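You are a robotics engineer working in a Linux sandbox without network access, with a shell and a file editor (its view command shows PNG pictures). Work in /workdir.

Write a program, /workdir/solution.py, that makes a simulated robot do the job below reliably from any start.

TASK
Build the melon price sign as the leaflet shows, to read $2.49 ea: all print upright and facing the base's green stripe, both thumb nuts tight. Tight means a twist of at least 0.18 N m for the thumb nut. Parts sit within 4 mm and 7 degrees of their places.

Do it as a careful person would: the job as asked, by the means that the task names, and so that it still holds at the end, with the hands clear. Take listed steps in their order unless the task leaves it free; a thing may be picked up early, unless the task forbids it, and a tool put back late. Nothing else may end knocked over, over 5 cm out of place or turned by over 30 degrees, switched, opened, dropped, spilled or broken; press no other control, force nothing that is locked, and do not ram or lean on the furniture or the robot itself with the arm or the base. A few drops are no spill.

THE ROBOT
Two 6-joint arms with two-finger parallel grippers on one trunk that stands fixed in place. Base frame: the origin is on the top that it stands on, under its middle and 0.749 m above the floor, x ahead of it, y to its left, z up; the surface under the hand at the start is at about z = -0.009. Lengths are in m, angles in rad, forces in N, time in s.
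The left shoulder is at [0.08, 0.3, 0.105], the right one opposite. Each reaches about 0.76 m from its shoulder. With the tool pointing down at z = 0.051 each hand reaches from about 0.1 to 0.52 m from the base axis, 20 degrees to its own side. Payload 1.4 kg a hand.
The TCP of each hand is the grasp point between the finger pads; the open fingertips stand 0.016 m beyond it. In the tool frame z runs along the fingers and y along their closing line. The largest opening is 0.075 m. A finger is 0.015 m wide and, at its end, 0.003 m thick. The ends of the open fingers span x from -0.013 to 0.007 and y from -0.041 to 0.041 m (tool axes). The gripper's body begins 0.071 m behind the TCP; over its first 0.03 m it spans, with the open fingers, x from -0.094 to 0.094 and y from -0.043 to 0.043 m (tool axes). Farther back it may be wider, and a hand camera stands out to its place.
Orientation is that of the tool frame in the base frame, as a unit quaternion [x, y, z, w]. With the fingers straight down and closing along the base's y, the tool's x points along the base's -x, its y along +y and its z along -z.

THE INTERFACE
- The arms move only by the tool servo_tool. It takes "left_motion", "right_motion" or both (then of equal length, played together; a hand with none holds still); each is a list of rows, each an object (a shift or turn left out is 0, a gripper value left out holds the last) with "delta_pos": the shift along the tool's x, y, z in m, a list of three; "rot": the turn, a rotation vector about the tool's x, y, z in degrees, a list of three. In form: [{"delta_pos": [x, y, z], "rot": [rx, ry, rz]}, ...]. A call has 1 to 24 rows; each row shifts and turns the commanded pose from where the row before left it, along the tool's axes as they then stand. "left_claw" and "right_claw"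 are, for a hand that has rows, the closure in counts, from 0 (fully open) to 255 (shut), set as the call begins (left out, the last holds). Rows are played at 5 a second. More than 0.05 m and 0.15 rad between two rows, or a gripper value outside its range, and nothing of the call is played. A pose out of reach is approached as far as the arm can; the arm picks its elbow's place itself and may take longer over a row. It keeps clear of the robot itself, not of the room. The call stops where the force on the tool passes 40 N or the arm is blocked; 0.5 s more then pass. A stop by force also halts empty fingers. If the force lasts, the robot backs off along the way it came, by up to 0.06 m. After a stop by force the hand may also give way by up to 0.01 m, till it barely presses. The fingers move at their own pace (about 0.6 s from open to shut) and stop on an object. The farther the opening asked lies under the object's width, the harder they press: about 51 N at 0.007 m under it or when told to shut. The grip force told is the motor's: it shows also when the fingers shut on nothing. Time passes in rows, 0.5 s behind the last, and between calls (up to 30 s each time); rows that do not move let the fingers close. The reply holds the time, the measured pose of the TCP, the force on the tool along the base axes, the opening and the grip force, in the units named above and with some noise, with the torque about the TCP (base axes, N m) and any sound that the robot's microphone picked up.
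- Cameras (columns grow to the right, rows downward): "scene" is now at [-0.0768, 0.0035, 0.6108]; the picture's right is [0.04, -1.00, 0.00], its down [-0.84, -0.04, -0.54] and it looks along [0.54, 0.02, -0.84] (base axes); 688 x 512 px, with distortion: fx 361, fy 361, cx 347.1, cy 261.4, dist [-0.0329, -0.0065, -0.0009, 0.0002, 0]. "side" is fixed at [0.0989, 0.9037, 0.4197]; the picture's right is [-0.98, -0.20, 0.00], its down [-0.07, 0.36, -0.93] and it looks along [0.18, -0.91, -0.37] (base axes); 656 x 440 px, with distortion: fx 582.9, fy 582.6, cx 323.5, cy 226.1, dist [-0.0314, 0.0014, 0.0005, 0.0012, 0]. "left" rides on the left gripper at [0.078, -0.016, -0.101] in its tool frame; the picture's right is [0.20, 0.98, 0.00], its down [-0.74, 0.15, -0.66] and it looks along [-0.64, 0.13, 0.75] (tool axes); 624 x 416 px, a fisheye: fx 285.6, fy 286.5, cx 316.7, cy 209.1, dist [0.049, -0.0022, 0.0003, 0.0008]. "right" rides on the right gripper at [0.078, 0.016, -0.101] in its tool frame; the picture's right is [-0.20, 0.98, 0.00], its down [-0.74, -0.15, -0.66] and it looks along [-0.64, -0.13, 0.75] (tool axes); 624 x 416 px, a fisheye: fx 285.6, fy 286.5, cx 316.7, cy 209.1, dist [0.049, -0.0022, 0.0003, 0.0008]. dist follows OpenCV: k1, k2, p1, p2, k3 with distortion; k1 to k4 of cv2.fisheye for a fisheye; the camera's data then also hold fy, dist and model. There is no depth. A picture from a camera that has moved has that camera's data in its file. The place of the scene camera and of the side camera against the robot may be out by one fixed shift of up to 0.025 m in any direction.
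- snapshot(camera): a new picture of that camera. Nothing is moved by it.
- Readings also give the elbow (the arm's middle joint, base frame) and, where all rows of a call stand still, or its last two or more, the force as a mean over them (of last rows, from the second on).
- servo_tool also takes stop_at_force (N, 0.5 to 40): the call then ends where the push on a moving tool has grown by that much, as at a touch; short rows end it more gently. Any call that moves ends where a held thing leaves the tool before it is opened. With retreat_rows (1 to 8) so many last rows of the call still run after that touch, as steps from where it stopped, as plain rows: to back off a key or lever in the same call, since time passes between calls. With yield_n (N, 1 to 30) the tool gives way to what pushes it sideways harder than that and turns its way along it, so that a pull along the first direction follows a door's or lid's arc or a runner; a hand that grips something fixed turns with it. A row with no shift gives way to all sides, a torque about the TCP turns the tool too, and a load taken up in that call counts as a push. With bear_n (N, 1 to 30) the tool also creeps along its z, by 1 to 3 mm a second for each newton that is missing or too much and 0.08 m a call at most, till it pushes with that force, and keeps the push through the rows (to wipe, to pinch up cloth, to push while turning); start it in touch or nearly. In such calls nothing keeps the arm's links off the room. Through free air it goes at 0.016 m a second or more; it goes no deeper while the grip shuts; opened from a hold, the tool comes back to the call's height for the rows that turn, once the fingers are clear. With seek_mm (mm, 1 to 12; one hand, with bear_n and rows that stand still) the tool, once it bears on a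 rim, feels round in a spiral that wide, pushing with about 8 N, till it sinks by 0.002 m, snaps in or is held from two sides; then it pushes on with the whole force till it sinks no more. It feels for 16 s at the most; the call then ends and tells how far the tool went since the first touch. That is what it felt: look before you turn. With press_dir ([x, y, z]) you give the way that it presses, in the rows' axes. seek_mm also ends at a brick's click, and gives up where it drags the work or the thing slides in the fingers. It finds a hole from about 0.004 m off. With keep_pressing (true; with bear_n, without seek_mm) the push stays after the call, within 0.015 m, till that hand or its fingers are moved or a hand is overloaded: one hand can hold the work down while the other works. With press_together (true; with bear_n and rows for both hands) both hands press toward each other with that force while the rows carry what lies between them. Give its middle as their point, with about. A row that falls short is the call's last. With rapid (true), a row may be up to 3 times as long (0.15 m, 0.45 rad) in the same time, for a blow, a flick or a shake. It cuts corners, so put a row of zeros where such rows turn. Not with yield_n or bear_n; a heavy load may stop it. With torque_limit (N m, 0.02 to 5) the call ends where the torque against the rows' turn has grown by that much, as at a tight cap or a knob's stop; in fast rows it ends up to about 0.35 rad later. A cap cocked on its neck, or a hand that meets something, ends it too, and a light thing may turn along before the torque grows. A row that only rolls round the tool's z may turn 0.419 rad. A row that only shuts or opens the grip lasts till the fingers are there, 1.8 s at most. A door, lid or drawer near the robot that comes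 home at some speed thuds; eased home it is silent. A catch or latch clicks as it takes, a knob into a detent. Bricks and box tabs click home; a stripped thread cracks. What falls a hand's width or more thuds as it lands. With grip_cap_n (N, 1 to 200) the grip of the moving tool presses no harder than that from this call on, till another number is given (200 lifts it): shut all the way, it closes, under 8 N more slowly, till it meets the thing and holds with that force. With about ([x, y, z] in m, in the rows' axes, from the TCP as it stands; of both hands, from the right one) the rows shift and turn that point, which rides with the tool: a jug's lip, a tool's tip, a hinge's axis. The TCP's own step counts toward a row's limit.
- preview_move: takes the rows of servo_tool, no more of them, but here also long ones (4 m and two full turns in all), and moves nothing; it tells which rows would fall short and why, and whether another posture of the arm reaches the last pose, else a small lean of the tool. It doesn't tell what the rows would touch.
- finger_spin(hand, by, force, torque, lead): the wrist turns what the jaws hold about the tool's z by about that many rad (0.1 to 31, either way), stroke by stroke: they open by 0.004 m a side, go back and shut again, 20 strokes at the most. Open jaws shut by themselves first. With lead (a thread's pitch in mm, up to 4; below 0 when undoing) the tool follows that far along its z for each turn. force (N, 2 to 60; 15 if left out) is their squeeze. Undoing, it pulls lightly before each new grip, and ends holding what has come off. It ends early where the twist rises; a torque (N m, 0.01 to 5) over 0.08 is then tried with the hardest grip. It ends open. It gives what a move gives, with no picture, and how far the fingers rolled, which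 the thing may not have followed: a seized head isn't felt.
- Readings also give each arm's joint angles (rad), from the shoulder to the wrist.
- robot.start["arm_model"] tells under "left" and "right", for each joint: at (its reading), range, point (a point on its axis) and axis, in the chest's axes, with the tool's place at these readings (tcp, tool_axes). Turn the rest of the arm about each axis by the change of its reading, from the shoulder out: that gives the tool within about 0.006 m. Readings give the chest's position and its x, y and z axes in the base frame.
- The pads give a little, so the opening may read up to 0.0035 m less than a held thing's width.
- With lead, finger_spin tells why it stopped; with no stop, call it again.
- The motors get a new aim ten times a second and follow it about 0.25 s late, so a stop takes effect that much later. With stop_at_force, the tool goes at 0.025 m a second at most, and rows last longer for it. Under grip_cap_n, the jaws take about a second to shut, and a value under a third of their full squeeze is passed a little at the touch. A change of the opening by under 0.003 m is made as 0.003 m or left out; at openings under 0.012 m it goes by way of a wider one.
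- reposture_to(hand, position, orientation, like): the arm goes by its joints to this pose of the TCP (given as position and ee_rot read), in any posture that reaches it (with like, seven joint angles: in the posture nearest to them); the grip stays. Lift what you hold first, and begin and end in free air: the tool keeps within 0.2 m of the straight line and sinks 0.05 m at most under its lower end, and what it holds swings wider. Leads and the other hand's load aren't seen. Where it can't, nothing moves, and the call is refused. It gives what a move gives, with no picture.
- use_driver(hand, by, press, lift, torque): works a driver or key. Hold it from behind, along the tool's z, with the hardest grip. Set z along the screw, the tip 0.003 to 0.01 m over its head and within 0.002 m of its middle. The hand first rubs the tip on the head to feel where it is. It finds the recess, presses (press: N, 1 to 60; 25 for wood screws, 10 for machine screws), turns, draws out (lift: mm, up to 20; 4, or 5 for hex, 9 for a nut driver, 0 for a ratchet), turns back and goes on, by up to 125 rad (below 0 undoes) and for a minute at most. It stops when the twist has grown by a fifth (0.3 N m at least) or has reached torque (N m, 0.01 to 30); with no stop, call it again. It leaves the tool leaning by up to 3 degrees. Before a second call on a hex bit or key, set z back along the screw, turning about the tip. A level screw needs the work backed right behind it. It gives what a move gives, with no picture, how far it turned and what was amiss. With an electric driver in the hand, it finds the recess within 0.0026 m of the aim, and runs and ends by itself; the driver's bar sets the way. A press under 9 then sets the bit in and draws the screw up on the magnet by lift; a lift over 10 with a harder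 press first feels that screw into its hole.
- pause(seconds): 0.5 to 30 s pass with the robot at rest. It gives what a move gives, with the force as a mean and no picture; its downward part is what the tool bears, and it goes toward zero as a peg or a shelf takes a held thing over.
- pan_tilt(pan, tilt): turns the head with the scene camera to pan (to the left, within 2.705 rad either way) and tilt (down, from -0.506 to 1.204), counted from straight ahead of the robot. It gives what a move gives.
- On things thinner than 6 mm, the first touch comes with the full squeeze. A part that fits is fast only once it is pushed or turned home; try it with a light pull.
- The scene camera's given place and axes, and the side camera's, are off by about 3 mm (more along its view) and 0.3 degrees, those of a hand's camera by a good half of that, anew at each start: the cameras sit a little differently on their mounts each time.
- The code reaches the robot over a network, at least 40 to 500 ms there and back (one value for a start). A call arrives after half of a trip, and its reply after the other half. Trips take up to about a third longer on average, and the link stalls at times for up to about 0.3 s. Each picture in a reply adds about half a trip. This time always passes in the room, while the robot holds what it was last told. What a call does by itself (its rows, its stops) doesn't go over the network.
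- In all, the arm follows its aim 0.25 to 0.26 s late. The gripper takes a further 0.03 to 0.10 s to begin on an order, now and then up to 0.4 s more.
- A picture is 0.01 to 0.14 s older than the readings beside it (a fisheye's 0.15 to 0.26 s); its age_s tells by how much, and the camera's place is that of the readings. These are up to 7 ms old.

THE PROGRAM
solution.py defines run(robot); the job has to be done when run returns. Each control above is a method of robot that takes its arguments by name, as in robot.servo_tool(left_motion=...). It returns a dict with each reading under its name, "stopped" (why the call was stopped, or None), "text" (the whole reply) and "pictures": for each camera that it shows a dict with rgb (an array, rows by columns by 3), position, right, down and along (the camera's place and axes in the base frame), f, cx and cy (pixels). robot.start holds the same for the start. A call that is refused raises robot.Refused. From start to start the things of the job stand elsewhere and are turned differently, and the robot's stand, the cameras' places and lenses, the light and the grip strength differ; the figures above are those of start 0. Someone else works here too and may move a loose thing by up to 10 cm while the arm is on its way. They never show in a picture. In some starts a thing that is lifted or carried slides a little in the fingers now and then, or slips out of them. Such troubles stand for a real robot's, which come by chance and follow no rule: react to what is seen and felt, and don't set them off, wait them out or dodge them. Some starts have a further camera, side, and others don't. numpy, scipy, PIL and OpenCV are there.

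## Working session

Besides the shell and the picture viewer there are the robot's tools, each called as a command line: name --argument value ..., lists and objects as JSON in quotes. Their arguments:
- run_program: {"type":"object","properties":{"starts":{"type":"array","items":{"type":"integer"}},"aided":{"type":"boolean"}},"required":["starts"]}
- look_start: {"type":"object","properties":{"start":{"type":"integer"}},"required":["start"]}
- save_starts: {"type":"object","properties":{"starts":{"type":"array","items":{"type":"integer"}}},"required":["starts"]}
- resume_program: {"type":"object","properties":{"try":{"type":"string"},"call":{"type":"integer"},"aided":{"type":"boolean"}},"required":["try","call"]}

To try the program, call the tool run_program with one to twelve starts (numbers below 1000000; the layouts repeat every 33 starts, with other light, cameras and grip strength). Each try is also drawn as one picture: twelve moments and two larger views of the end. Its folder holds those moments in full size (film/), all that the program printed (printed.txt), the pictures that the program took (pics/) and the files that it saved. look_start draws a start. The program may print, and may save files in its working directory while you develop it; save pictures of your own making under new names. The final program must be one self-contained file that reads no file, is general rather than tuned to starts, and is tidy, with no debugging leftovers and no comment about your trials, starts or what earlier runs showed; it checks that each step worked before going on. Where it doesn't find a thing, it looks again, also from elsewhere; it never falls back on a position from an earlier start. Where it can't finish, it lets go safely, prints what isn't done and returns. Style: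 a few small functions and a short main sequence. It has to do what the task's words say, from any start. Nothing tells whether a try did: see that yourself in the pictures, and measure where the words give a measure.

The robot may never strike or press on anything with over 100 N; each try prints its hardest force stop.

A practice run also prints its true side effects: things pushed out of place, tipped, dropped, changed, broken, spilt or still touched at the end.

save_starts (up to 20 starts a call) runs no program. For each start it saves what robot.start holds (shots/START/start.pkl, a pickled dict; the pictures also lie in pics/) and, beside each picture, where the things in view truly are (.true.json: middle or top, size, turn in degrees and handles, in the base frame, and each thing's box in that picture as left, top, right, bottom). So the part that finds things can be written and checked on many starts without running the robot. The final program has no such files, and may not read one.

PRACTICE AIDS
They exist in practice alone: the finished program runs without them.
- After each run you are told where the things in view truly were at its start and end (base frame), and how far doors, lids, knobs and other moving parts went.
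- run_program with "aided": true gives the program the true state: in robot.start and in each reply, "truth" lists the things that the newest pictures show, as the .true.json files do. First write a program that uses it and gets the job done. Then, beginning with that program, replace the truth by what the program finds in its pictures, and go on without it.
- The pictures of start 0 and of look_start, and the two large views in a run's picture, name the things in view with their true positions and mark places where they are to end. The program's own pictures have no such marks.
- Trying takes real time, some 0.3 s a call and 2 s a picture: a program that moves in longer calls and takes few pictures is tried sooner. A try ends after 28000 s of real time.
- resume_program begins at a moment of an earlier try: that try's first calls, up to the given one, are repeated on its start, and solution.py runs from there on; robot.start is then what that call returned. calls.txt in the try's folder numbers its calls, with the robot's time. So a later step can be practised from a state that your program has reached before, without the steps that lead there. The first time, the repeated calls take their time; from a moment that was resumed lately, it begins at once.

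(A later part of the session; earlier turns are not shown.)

View /workdir/view/g.png

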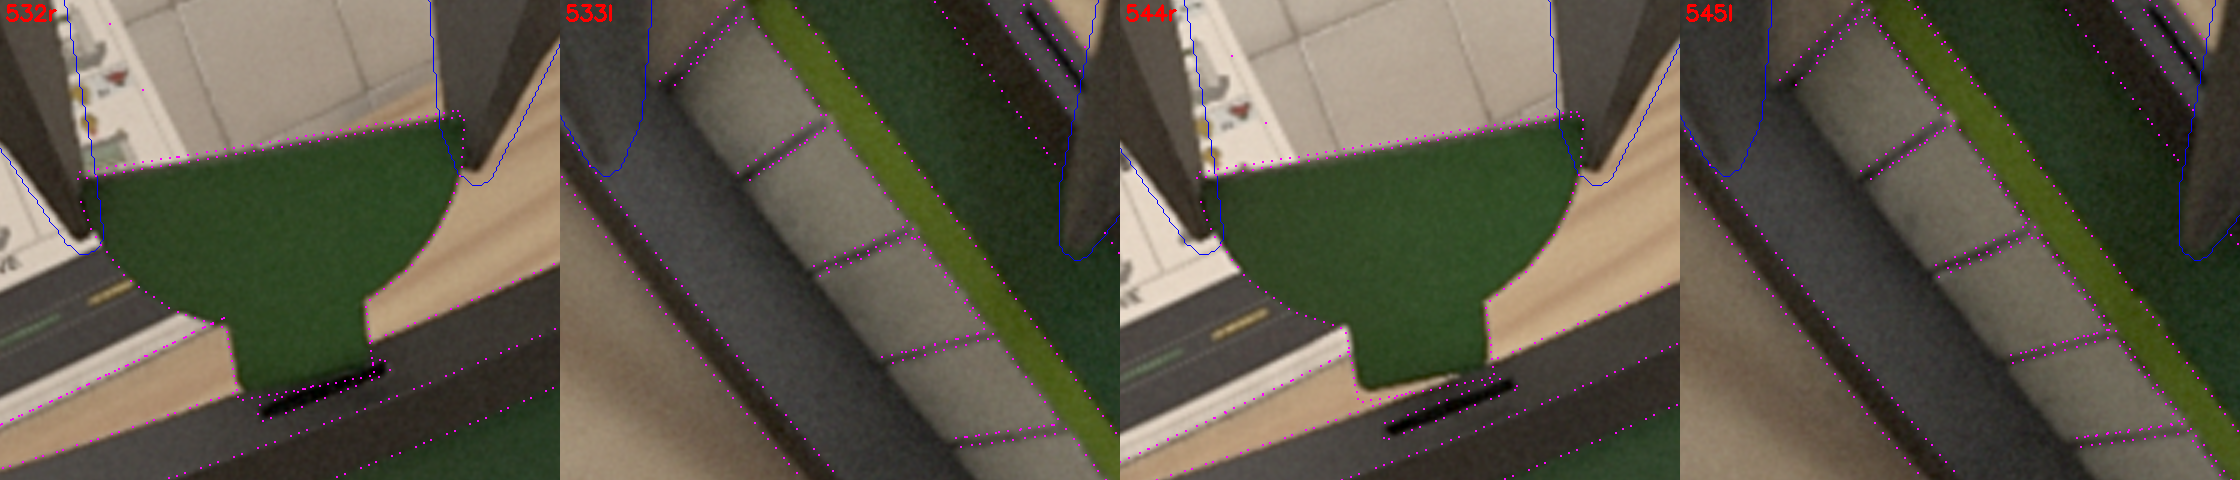

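```bash
cd /workdir && wc -l src/*.py && cat src/h_task.py
```

```text
   119 src/a_geom.py
   152 src/b_shapes.py
   296 src/c_belief.py
   326 src/d_vision.py
   179 src/e_motion.py
   197 src/f_plan.py
   394 src/g_find.py
   625 src/h_task.py
  2288 total


# ---------------------------------------------------------------- taking and handing over

def approach(arm, part, grasp, opening):
    """Goes to the part and closes in on it by sight, until it is between the open fingers."""
    open_to(arm, opening)
    near, halfway, _, far = way_out(arm, part.pose() @ grasp)
    travel(arm, arm.joints(part.pose() @ grasp @ far))
    for stop, tolerance in ((far, .002), (halfway, .002), (near, .002), (np.eye(4), .001)):
        if look(arm, part).lacks(part, .2 if arm.other().held() else .4):
            raise Astray(f'the {part.name} is not where it was')
        settle(arm, lambda: part.pose() @ grasp @ stop, tolerance)


def close_on(arm, part, width):
    arm.grip(0, wait=4)
    note('GRIP', arm.opening * 1000)
    if not max(.001, width - .006) < arm.opening < width + .002:
        let_go(arm, width)
        raise Astray(f'the {part.name} is not between the fingers')


def take_hold(arm, part, grasp, width, lean=np.eye(4)):
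    approach(arm, part, grasp @ lean, min(width + SPARE, .075))
    close_on(arm, part, width)
    slip = untwist(inv(arm.pose()) @ part.pose() @ grasp) * [1, 0, 1, 0, 1, 0]
    part.attach(arm, twist(slip) @ inv(grasp), doubt(.5, .7, grasp))
    part.loosen(part.slide(1, 1.5))


def deepened(arm, job, grasp, width):
    """A grasp close to the ground, lowered until the fingertips touch down or would be in the way at the seat."""
    pose = job.part.pose()
    grasps = inv(pose) @ shift(z=-np.arange(0, .006, .0005)) @ pose @ grasp
    touching = Room(arm, [job.part]).clearance(arm.joints(pose @ grasps @ job.lean), width) < -.0003
    cost = handling_cost(arm, job.part, job.way(job.turn, job.tip), grasps, np.full(len(grasps), width))
    return grasps[np.argmax(touching | (cost > cost[0] + 5)) * touching.any()]


def pick(arm, job, grasp, width):
    part = job.part
    job.picks.append((arm, grasp))
    make_way(arm.other(), [arm.joints(part.pose() @ grasp @ job.lean @ STANDOFF)])
    part.homes = [(part.parent, part.local(), 2 * part.play())]
    part.loosen(part.play())
    take_hold(arm, part, deepened(arm, job, grasp, width), width, job.lean)
    for T in (shift(z=.008) @ arm.pose(), above(arm, arm.pose(), .03, .06)):
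        steer(arm, T, pace=.15)
    job.picks.clear()
    look(arm, part)


def hold_out(arm, part):
    """Holds the part between the arms with its front toward the other hand's side."""
    places = np.vstack([meeting_places(arm.cell) for _ in range(3)])
    tools, room = places @ inv(part.local()), Room(arm, postures=[])
    cost = strain(room, [(tools, np.full(len(tools), arm.opening))]) + places[:, :3, 1] @ [-1, -2 * SIDE[arm.hand], 2]
    q = arm.joints(tools[np.argsort(cost)[:40]])
    q = q[np.argmax(np.minimum(room.clearance(q, arm.opening, True), .04))]
    make_way(arm.other(), [q])
    travel(arm, q)


def find_in_hand(part):
    """Finds anew, with both cameras, how a held part sits between the fingers."""
    arm = part.parent
    hold_out(arm, part)
    photos = close_ups(arm.cell, (arm.pose() @ PAD)[:3, 3]) + [Photo(arm)]
    pivots = PAD @ turn('y', np.linspace(-.9, .9, 13)) @ inv(PAD)
    slips = [pivot @ part.rest @ shift(z=z) for z in (0, -.008, .008, -.016) for pivot in pivots]
    choose(photos, part, [(arm, T, part.slide(5, 4)) for T in [part.local(), *slips]], detail=.25, least=.4)


def hand_over(arm, part, grasp, width):
    """The arm takes the part out of the other hand."""
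    giver, places = arm.other(), np.vstack([meeting_places(arm.cell) for _ in range(3)])
    hold, openings = places @ inv(part.local()), np.full(len(places), width + SPARE)
    cost = strain(Room(arm, [part], []), [(places @ grasp, openings), (places @ grasp @ STANDOFF, openings)])
    cost += strain(Room(giver, postures=[]), [(hold, openings), (hold @ STANDOFF, openings)])
    places, hold, cost = (a[np.isfinite(cost)] for a in (places, hold, cost))
    if not len(places):
        raise Setback(f'no place to hand over the {part.name}')
    gap = np.minimum(Room(giver, postures=[]).clearance(giver.joints(hold), giver.opening, True),
                     Room(arm, [part], []).clearance(arm.joints(places @ grasp @ STANDOFF), width + SPARE))
    cost += (np.maximum(.05 - gap, 0) / .015) ** 2 + .3 * norm(giver.joints(hold) - giver.q, axis=1)
    meeting = giver.joints(hold[np.argmin(cost)])
    make_way(arm, [meeting])
    travel(giver, meeting)
    look(giver, part)
    take_hold(arm, part, grasp, width)
    let_go(giver, giver.opening)
    look(arm, part)


def let_go(arm, width):
    arm.grip(width + SPARE, wait=3)
    steer(arm, arm.pose() @ way_out(arm, arm.pose())[-1])


def put_down(arm):
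    """Sets the held part on a free patch of the table, if possible where both arms reach it; upright if it stands well."""
    cell, part, room = arm.cell, arm.held(), Room(arm, postures=[])
    x, y, yaw = cell.random.uniform([.14, -.5, -PI], [.5, .5, PI], (3000, 3)).T
    spots = cell.table.pose() @ shift(x, y) @ turn('z', yaw)
    if part.shape not in (NUT, BAR):
        spots = spots @ shift(z=max(apply(part.local(), part.shape.points)[:, 2].max(), .016)) @ DOWN @ part.local()
    tools, openings = spots @ inv(part.local()), np.full(len(spots), arm.opening + SPARE)
    cost = strain(room, [(shift(z=z) @ tools, openings) for z in (.004, LIFT)])
    room.poses, room.halves = room.poses[1:], room.halves[1:]
    space = room.gaps(apply(spots, part.shape.points), 0).min(1)
    cost += np.where(space > .015, .3 / np.clip(space, .015, .1), np.inf)
    cost += sum(40 * np.maximum(np.hypot(x - .06, y - .3 * s) - .42, 0) for s in SIDE.values())
    if not np.isfinite(cost.min()):
        raise Setback(f'no room to put down the {part.name}')
    spot, tool = spots[np.argmin(cost)], tools[np.argmin(cost)]
    make_way(arm.other(), [arm.joints(tool)])
    travel(arm, arm.joints(shift(z=LIFT) @ tool))
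    settle(arm, lambda: shift(z=.006) @ tool, .002)
    steer(arm, shift(z=-.003) @ tool, pace=.1)
    part.attach(cell.table, inv(cell.table.pose()) @ spot, doubt([3, 3, 0], [0, 0, 2]))
    let_go(arm, arm.opening)
    look(arm)


def choose_twin(cell, job):
    """Of two like parts that are still to be had, lets the job take the handier one."""
    def cost():
        try:
            return job.cost if plan(cell, job)[-1] is not cell.table else 100
        except Setback:
            return np.inf

    def swap():
        a.__dict__, b.__dict__ = b.__dict__, a.__dict__
        a.name, b.name = b.name, a.name

    a, b = job.part, cell.things[job.part.name.replace(' 1', ' 2')]
    if a is not b and a.parent not in cell.arms:
        before = cost()
        swap()
        if cost() > before:
            swap()


def fetch(cell, job):
    """Gets the part into the hand that can seat it."""
    for _ in range(8):
        if job.part.unread and job.part.parent in cell.arms:
            hold_out(job.part.parent, job.part)
            find_front(cell, job.part)
            continue
        (arm, *grip), *rest = plan(cell, job)
        if job.part.parent is not arm:
            pick(arm, job, *grip)
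        elif not rest:
            return arm
        elif rest[0] is cell.table:
            job.relays += 1
            put_down(arm)
        else:
            hand_over(arm.other(), job.part, *rest[0][1:])
    raise Setback(f'no hand can seat the {job.part.name}')


# ---------------------------------------------------------------- seating

THREAD = .005
TIPS = (.22, -.22, .12, -.12, 0)
SLANTS = (.052, -.052)


class Job:
    """A part and its way in: marks are where its two ends enter, as (thing, x, z); depth is how far it then sinks.

    It comes down from the height rise, keeping aside along x from the part next to it, at one of the turns
    about its upright axis, and leaning sideways by one of the tips."""

    def __init__(self, part, marks, half, depth, rise=.02, aside=0., turns=(0,), tips=(0,)):
        self.part, self.marks, self.half, self.depth = part, marks, half, depth
        self.rise, self.aside, self.manners = rise, aside, list(itertools.product(turns, tips))
        self.turn, self.tip, self.lean, self.long = 0, 0, LEANS[0], half > .1
        self.cameras, self.chain, self.picks, self.tried, self.relays, self.unseen = [], [], [], [], 0, 0

    def mouth(self, end=0):
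        """The frame where the end -1 or 1 of the part, or its middle, enters."""
        frames = [host.pose() @ shift(x, 0, z) for host, x, z in self.marks]
        a, b = (T[:3, 3] for T in frames)
        y = np.cross(frames[0][:3, 2] + frames[1][:3, 2], b - a)
        axes = np.transpose([b - a, y, np.cross(b - a, y)])
        T = shift(*(a + b + end * (b - a)) / 2)
        T[:3, :3] = axes / norm(axes, axis=0)
        return T

    def seat(self):
        return self.mouth() @ shift(z=-self.depth)

    def place(self):
        """The part's seat as (host, pose on it, doubt)."""
        host = self.marks[0][0].root() if self.long else self.marks[0][0]
        local = inv(host.pose()) @ self.seat()
        return host, shift(z=local[2, 3]) if self.long else local, self.part.play()

    def seated(self):
        return self.part.parent is self.place()[0] and all(norm(self.miss(end) + self.depth * UP) < .0045 for end in (-1, 1))

    def way(self, angle, tip):
        """Poses that the hand has to take the part through; less is asked of a grasp that is already made."""
        held, corner = self.part.parent in self.part.cell.arms, np.sign(tip) * self.half
        swings = [turn('z', a) @ shift(z=z) for a in (-.6, .6) for z in (-THREAD, 0)] * (self.part.shape is NUT and not held)
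        tipped = [shift(corner, 0, self.depth + z) @ turn('y', tip) @ shift(-corner)
                  for z in (.002 * held - .006, .009) if tip]
        lifted = shift(self.aside, 0, self.depth + np.array([.009, self.rise]))
        return self.seat() @ np.array([shift(z=.002 * held), *swings, *tipped, *lifted]) @ turn('z', angle)

    def reluctance(self, arm, grasps, angle, tip):
        """Cost of tipping the part less than is best or away from the camera, and of doing again what has not worked."""
        blind = tip * self.long * (turn('z', angle) @ grasps @ arm.camera.local())[:, 0, 3] < 0
        return 40 * (self.manners[0][1] - abs(tip)) + 2 * blind + 5 * self.tried.count((arm, tip))

    def foot(self, end=0):
        return turn('z', -self.turn) @ shift(end * self.half)

    def miss(self, end=0):
        """Where that end of the part is against its mouth."""
        return (inv(self.mouth(end)) @ self.part.pose() @ self.foot(end))[:3, 3]

    def tool(self, offset, end=0):
        """The tool pose that holds that end at an offset from its mouth."""
        return self.mouth(end) @ offset @ inv(self.part.local() @ self.foot(end))


def watch(job, sought=None):
    """Looks at the part and its seat, both of which may have given a little."""
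    arm = job.cameras[0]
    if arm.held():
        job.part.loosen(job.part.slide(.2, .3))
    shake(arm.cell)
    guide(job)
    photos = [look(camera, sought) for camera in job.cameras]
    guide(job)
    note('   ..', job.miss(-1) * 1000, job.miss(1) * 1000, arm.cell.last[arm.hand + '_contact_force'])
    job.unseen = max(0, job.unseen + (1 if seen_share(photos, job.part) < .55 else -1))
    return photos


def guide(job):
    """Takes in that an end which has entered is held in line by its slot."""
    for end, (host, _, _) in zip((-1, 1), job.marks):
        point, (_, normal, _, origin) = (job.part.pose() @ job.foot(end))[:3, 3], host.pose()[:3].T
        offset = normal @ (point - origin)
        if job.miss(end)[2] < -.004 and abs(offset) < .004:
            host.belief.impose(normal @ (point_sway(job.part, point) - point_sway(host, point)), offset, .0007)


def shake(cell):
    """The parts of the sign may have rocked in their seats, or come back to rest."""
    for part in cell.load_of(cell.things['base'])[1:]:
        cell.belief.blur(part.at, .8 * part.play(), keep=.6)


def miss_sway(job):
    """How the part's two ends shift against their mouths with the uncertain numbers, weighted by what matters most."""
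    rows = []
    for end, (host, _, _) in zip((-1, 1), job.marks):
        point = job.mouth(end)[:3, 3]
        rows.append((job.mouth()[:3, :3] * [.7, 1, .5]).T @ (point_sway(job.part, point) - point_sway(host, point)))
    return np.vstack(rows)


def call_watcher(arm, job):
    """Brings the other camera to watch the part go in."""
    postures = [arm.joints(job.tool(shift(z=z)) @ back) for z in (.006, -job.depth) for back in (np.eye(4), STANDOFF)]
    things = [job.part] + arm.cell.load_of(arm.cell.things['base'])
    if take_view(arm.other(), things, job.mouth()[:3, 3], miss_sway(job), postures + [arm.q]):
        job.cameras.append(arm.other())


def held_up(arm, job, offset, end=0):
    """How far an end of the part stays over the offset, apart from what the arm trails by while it feels no push."""
    trail = np.clip(arm.pose()[2, 3] - job.tool(offset, end)[2, 3], 0, .006) * (arm.push < 3.5)
    return job.miss(end)[2] - offset[2, 3] - trail


def enter(arm, job, end, slant):
    """Lines an end of the part up over its mouth and lowers it; tells whether it went in."""
    def hover(height):
        steer(arm, job.tool(shift(z=height) @ slant, end))
        learn(arm, job.tool(shift(z=height if height > .002 else job.miss(end)[2]) @ slant, end))

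    def astray():
        misses = np.array([job.miss(e) - slant[:3, 3] for e in ([end] if end else [-1, 1])])
        return np.abs(misses * [.4 if end else 1, 1, 0]).max()

    for _ in range(4):
        for _ in range(3):
            hover(.003)
            if astray() < .0006:
                break
        watch(job)
        if job.unseen > 5:
            raise Astray(f'the {job.part.name} has shifted in the hand')
        if job.miss(end)[2] > .01:
            raise Setback(f'the {job.part.name} is caught on the way to its seat')
        if astray() < .0008:
            break
    if astray() > .004:
        raise Setback(f'the {job.part.name} cannot be lined up')
    height = min(job.miss(end)[2], .003)
    while job.miss(end)[2] > -min(.003, 1.2 * job.half * abs(job.tip) or 1):
        if held_up(arm, job, shift(z=height) @ slant, end) > (.004 if end else .007):
            return False
        height -= .002
        note('down', height * 1000)
        hover(height)
        watch(job)
    return True


def push_home(arm, job):
    """Pushes the part down to its seat, rocking it where it sticks."""
    angle = min(.04, .0015 / job.half)
    for rock in [np.eye(4)] + [turn(axis, s * a) for axis, a in zip('zyx', (angle, angle, .04)) for s in (1, -1)]:
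        height = job.miss()[2]
        while held_up(arm, job, shift(z=height) @ rock) < .007 and job.miss()[2] > -job.depth - .002:
            height = min(height, job.miss()[2]) - (.012 if height > .02 - job.depth else .004)
            steer(arm, job.tool(shift(z=height) @ rock), pace=.15)
            note('push', height * 1000, job.miss() * 1000)
            if job.long:
                watch(job)
        steer(arm, shift(z=-.001) @ arm.pose())
        watch(job)
        if job.miss()[2] < .003 - job.depth:
            break
    if not all(-.008 - job.depth < job.miss(end)[2] < -.55 * job.depth for end in (-1, 1)):
        raise Setback(f'the {job.part.name} sticks')


def release(arm, job):
    """Lets go of the part in its seat and checks by its edges and its colour that it stays there."""
    part, short = job.part, job.miss()[2] > .003 - job.depth
    part.attach(*job.place())
    part.loosen(doubt([0, 0, 5 * short], 0))
    job.turn = 0
    let_go(arm, arm.opening)
    found, expected = np.sum([tally(photo, part) for photo in watch(job)], 0)
    if (found + 1 < expected * [.45, .3 * (part.shape is not POST)]).any():
        lose(arm.cell, job)
        raise Astray(f'the {part.name} did not stay in its place')
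    if not job.seated():
        raise Setback(f'the {part.name} is not fully down')
    note('SITS', job.miss(-1) * 1000, job.miss(1) * 1000)


def bring(arm, job):
    """Carries the part over its seat, where both cameras see it."""
    def overhead():
        return above(arm, job.tool(shift(job.aside)), .01, job.rise)

    make_way(arm.other(), [arm.joints(job.tool(shift(z=z))) for z in (0, job.rise)])
    travel(arm, arm.joints(overhead()))
    job.cameras, job.unseen = [arm], 0
    if watch(job, job.part)[0].lacks(arm.cell.things['base']):
        raise Astray('the base is not where it was')
    call_watcher(arm, job)
    watch(job, job.part)
    settle(arm, overhead, .002)


def put_in(arm, job, ends, slants):
    """Lowers the part and lets these ends enter one after the other, each at its slant."""
    steer(arm, job.tool(shift(job.aside, 0, .009) @ slants[0], ends[0]), pace=.2)
    watch(job)
    for end, slant in zip(ends, slants):
        note('STEP', end)
        if not any(enter(arm, job, end, slant) for _ in range(4)):
            raise Setback(f'the {job.part.name} does not go in')


def press_corner(arm, job, end, angle):
    """Keeps the corner that is in against the end of its slot while the part takes this slant."""
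    tool = job.tool(shift(.0015 * end, 0, -.007) @ turn('y', angle), end)
    arm.bias = arm.bias * ((arm.joints(tool) - arm.q) * np.sign(arm.bias) > -.004)
    steer(arm, tool, pace=.15)
    watch(job)


def tip_in(arm, job):
    """Puts a topper's tab in corner first, slides it to the end of the slot and rights it."""
    end, angles = np.sign(job.tip), np.linspace(job.tip, 0, 4)
    for angle, next_angle in zip(angles, angles[1:]):
        if job.miss(end)[2] > -.001:
            job.tip = angle
            put_in(arm, job, [end], [shift(-.003 * end) @ turn('y', angle)])
            press_corner(arm, job, end, angle)
        press_corner(arm, job, end, next_angle)


def straighten(arm, job):
    """Draws the frame upright by the held topper; within its play it stays as it was pushed."""
    base = arm.cell.things['base'].pose()
    tool = base @ shift(y=-(inv(base) @ job.part.pose())[1, 3]) @ inv(base) @ arm.pose()
    note('LEAN', (inv(base) @ job.part.pose())[1, 3] * 1000)
    settle(arm, lambda: tool, .0013)


def seat(arm, job):
    bring(arm, job)
    job.tried.append((arm, job.tip))
    if job.long:
        ends = np.sign(job.tip) * np.array([1, -1])
        put_in(arm, job, ends, shift(-.002 * ends * (job.part.shape is not BAR)) @ turn('y', job.tip))
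    elif job.tip:
        tip_in(arm, job)
    else:
        put_in(arm, job, [0], [np.eye(4)])
    push_home(arm, job)
    if job.part.shape in (MELON, STAR):
        straighten(arm, job)
    release(arm, job)


# ---------------------------------------------------------------- tightening

NUT_RANGE = (.154, .161)
STROKE_STEP = .12
TIGHT = .36


def longest_stroke(cell, nut):
    """The arm, the grasp and the angles about the stud for the longest clockwise stroke."""
    angles, strokes = np.arange(PI, -2 * PI, -STROKE_STEP), []
    for arm, tilt in itertools.product(cell.arms, np.radians(range(15, 41, 5))):
        grasp, room = shift(z=.013 + .0025 * tilt) @ turn('y', -tilt) @ DOWN @ inv(PAD), Room(arm, [nut], [])
        tools = [nut.pose() @ shift(z=z - nut.local()[2, 3]) @ turn('z', angles) @ grasp for z in NUT_RANGE]
        cost = strain(room, [(T, np.full(len(T), .04)) for T in tools])
        for good, stretch in itertools.groupby(range(len(angles)), lambda k: cost[k] < 5):
            stretch = list(stretch)
            if good and len(stretch) > 4:
                strokes.append((min(len(stretch), 20) - 12 * tilt, arm, grasp, angles[stretch][:22]))
    if not strokes:
        raise Setback(f'no hand can turn the {nut.name}')
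    return max(strokes, key=first)[1:]


def swing(arm, nut, grasp, angles, **options):
    q = arm.joints(nut.pose() @ turn('z', angles) @ grasp)
    return arm.drive(q[1:] + lead(arm, q[:-1], q[1:]), **options)


def swung(arm, nut, grasp, angles):
    """How many of the angles of a stroke the hand has passed."""
    return np.argmin(norm(arm.joints(nut.pose() @ turn('z', angles) @ grasp) - arm.q, axis=1))


def pull_tight(arm, nut, grasp, angles):
    """Turns on in small steps until the twist has been high enough twice running; tells whether it was."""
    twists = [0]
    for angle in np.arange(angles[swung(arm, nut, grasp, angles)], angles[-1], -.03):
        swing(arm, nut, shift(z=-.002) @ grasp, np.array([angle + .03, angle]))
        twists.append(arm.torque)
        if min(twists[-2:]) > TIGHT:
            break
    note('twists', 100 * np.array(twists))
    return min(twists[-2:]) > TIGHT


def tighten(cell, job):
    """Runs the nut down its stud stroke by stroke, until it holds the full twist right from a fresh grip."""
    nut, snug = job.part, False
    arm, grasp, angles = longest_stroke(cell, nut)
    note('STROKES', arm.hand, np.degrees(np.ptp(angles)), np.degrees(np.arccos(-grasp[2, 2])))
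    make_way(arm.other(), arm.joints(nut.pose() @ turn('z', angles[::3]) @ grasp))
    job.cameras, start = [arm], turn('z', angles[0]) @ grasp
    approach(arm, nut, turn('z', angles[len(angles) // 2]) @ grasp, .04)
    for _ in range(80):
        swing(arm, nut, grasp, angles[max(swung(arm, nut, grasp, angles), 1)::-1])
        watch(job)
        settle(arm, lambda: nut.pose() @ start, .0015, 2)
        close_on(arm, nut, NUT.size[0])
        resists = snug or not swing(arm, nut, shift(z=-.001) @ grasp, angles, torque_limit=.2)
        pulled = resists and pull_tight(arm, nut, grasp, angles)
        turned = swung(arm, nut, grasp, angles) * STROKE_STEP
        tight, snug, sunk = snug and pulled and turned < .4, arm.torque > .2, turned / (2 * PI) * MM
        note('STROKE', turned, nut.local()[2, 3] * 1000, arm.torque, cell.last[arm.hand + '_contact_force'])
        nut.attach(nut.parent, shift(STUD * MM, 0, np.clip(nut.local()[2, 3] - sunk, *NUT_RANGE)), doubt(.3, [.3, .3, 0]))
        arm.grip(.04)
        if tight:
            let_go(arm, NUT.size[0])
            if job.miss()[2] > -job.depth - THREAD / 2:
                raise Setback(f'the {nut.name} binds before it is down')
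            return
    raise Setback(f'the {nut.name} does not get tight')


# ---------------------------------------------------------------- the job

def jobs_of(things):
    base, bar, posts = things['base'], things['cross bar'], [things['post 1'], things['post 2']]

    def into(name, host, x, half, depth, **options):
        marks = [(host, x + end * half, host.shape.size[2]) for end in (-1, 1)]
        return Job(things[name], marks, abs(half), depth, **options)

    jobs = [into(f'tile {sign}', base, .041 * (i - 2), .018, .012, rise=.07, aside=.007)
            for i, sign in enumerate(['$', '2.', '4', '9', 'ea'])]
    jobs += [into(f'post {i}', base, -.116 * s, .012 * s, .019, rise=.07, aside=-.009) for i, s in ((1, 1), (2, -1))]
    jobs += [Job(things[name], [(post, .0057, .143) for post in posts], .1103, depth, rise=.03, tips=SLANTS)
             for name, depth in (('origin strip', .0665), ('name panel', .049))]
    jobs += [Job(bar, [(post, STUD * MM, .167) for post in posts], .119, .024, turns=(0, PI), tips=SLANTS)]
    jobs += [Job(things[f'nut {i + 1}'], [(post, STUD * MM + x, .167) for x in (-MM, MM)], MM, .0075,
                 turns=np.radians(range(0, 360, 30))) for i, post in enumerate(posts)]
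    toppers = [into(name, bar, x, .012, .009, tips=TIPS) for name, x in (('melon topper', -.045), ('star topper', .045))]
    foot = min((arm.foot for arm in base.cell.arms), key=lambda T: norm(T[:3, 3] - things['star topper'].middle()))
    return jobs + sorted(toppers, key=lambda job: job.marks[0][1] * (inv(base.pose()) @ foot)[0, 3])


def lose(cell, job):
    """Gives up the part's place; it may be back where it came from, in its seat or anywhere on the table."""
    job.part.homes, job.part.fallen, job.turn = job.part.homes[:1] + [job.place()], True, 0
    job.part.attach(cell.table, AWAY, doubt(0, 0))


def regroup(cell, job):
    """After a setback: feels whether the part is still held, and if so draws it out of its seat."""
    arm = job.part.parent
    if arm in cell.arms:
        arm.grip(0, wait=4)
        if arm.opening < .001:
            return lose(cell, job)
        job.part.loosen(job.part.slide(3, 3))
        look(arm, job.part)
        if norm(job.miss()[:2]) < .01 and job.miss()[2] < .008:
            steer(arm, shift(z=.012 - job.miss()[2]) @ arm.pose(), pace=.15)


def fit(cell, job):
    for thing in (cell.things['base'], job.part):
        if len(thing.unread) > 1:
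            find_front(cell, thing)
    if not job.seated():
        choose_twin(cell, job)
        seat(fetch(cell, job), job)
    if job.part.shape is NUT:
        tighten(cell, job)


def persist(cell, job):
    """Fits one part, trying again after setbacks; tells whether it went without any."""
    trouble = None
    for attempt in range(10):
        try:
            if trouble:
                regroup(cell, job)
                park_both(cell)
                job.part.fallen |= isinstance(trouble, Astray) and attempt > 1
                if isinstance(trouble, Astray) or attempt % 3 == 0 or job.part.lost():
                    take_stock(cell, [cell.things['base'], job.part])
                    if job.part.parent in cell.arms:
                        find_in_hand(job.part)
                    elif job.part.fallen and job.part.parent is not cell.table:
                        inspect(cell, [job])
            fit(cell, job)
            return not trouble
        except Setback as setback:
            print(f'{job.part.name}: {setback}')
            note('SETBACK', setback)
            trouble = setback
    raise trouble


def inspect(cell, jobs):
    """Returns the jobs whose parts aren't seen where they were left, and looks for these elsewhere."""
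    photos = survey(cell, NARROW_VIEWS + WIDE_VIEWS)
    take_stock(cell, [cell.things['base']], photos)
    for photo in photos:
        with photo:
            photo.match_all()
    note('INSPECT', np.array([100 * seen_share(photos, job.part) for job in jobs]))
    missing = [job for job in jobs if seen_share(photos, job.part) < .45]
    for job in missing:
        home = job.part.parent, job.part.rest, 2 * job.part.play()
        lose(cell, job)
        job.part.homes.append(home)
        if not search(photos, job.part):
            job.part.attach(*home)
    return missing


def build(cell, jobs):
    """Works the list off. After setbacks and at the end it looks the sign over and fits again what has come out."""
    done = []
    while jobs:
        smooth = persist(cell, jobs[0])
        done.append(jobs.pop(0))
        missing = [] if smooth and jobs else inspect(cell, done)
        for job in missing:
            persist(cell, job)
    if missing:
        jobs += inspect(cell, missing)
    if jobs:
        raise Setback('not seen in place at the end')


def withdraw(arm):
    """Leaves the hand empty and clear of everything."""
    try:
        if arm.held():
            put_down(arm)
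        make_way(arm, [arm.other().q])
    except Setback as setback:
        print(f'The {arm.hand} hand stays where it is: {setback}')


def run(robot):
    cell, jobs = Cell(robot), []
    try:
        explore(cell)
        jobs = jobs_of(cell.things)
        build(cell, jobs)
        print('The sign is built.')
    except (Setback, robot.Refused) as reason:
        print(f'Not done ({reason}):', ', '.join(job.part.name for job in jobs) or 'the whole sign')
    for arm in sorted(cell.arms, key=lambda arm: not arm.held()):
        withdraw(arm)
```

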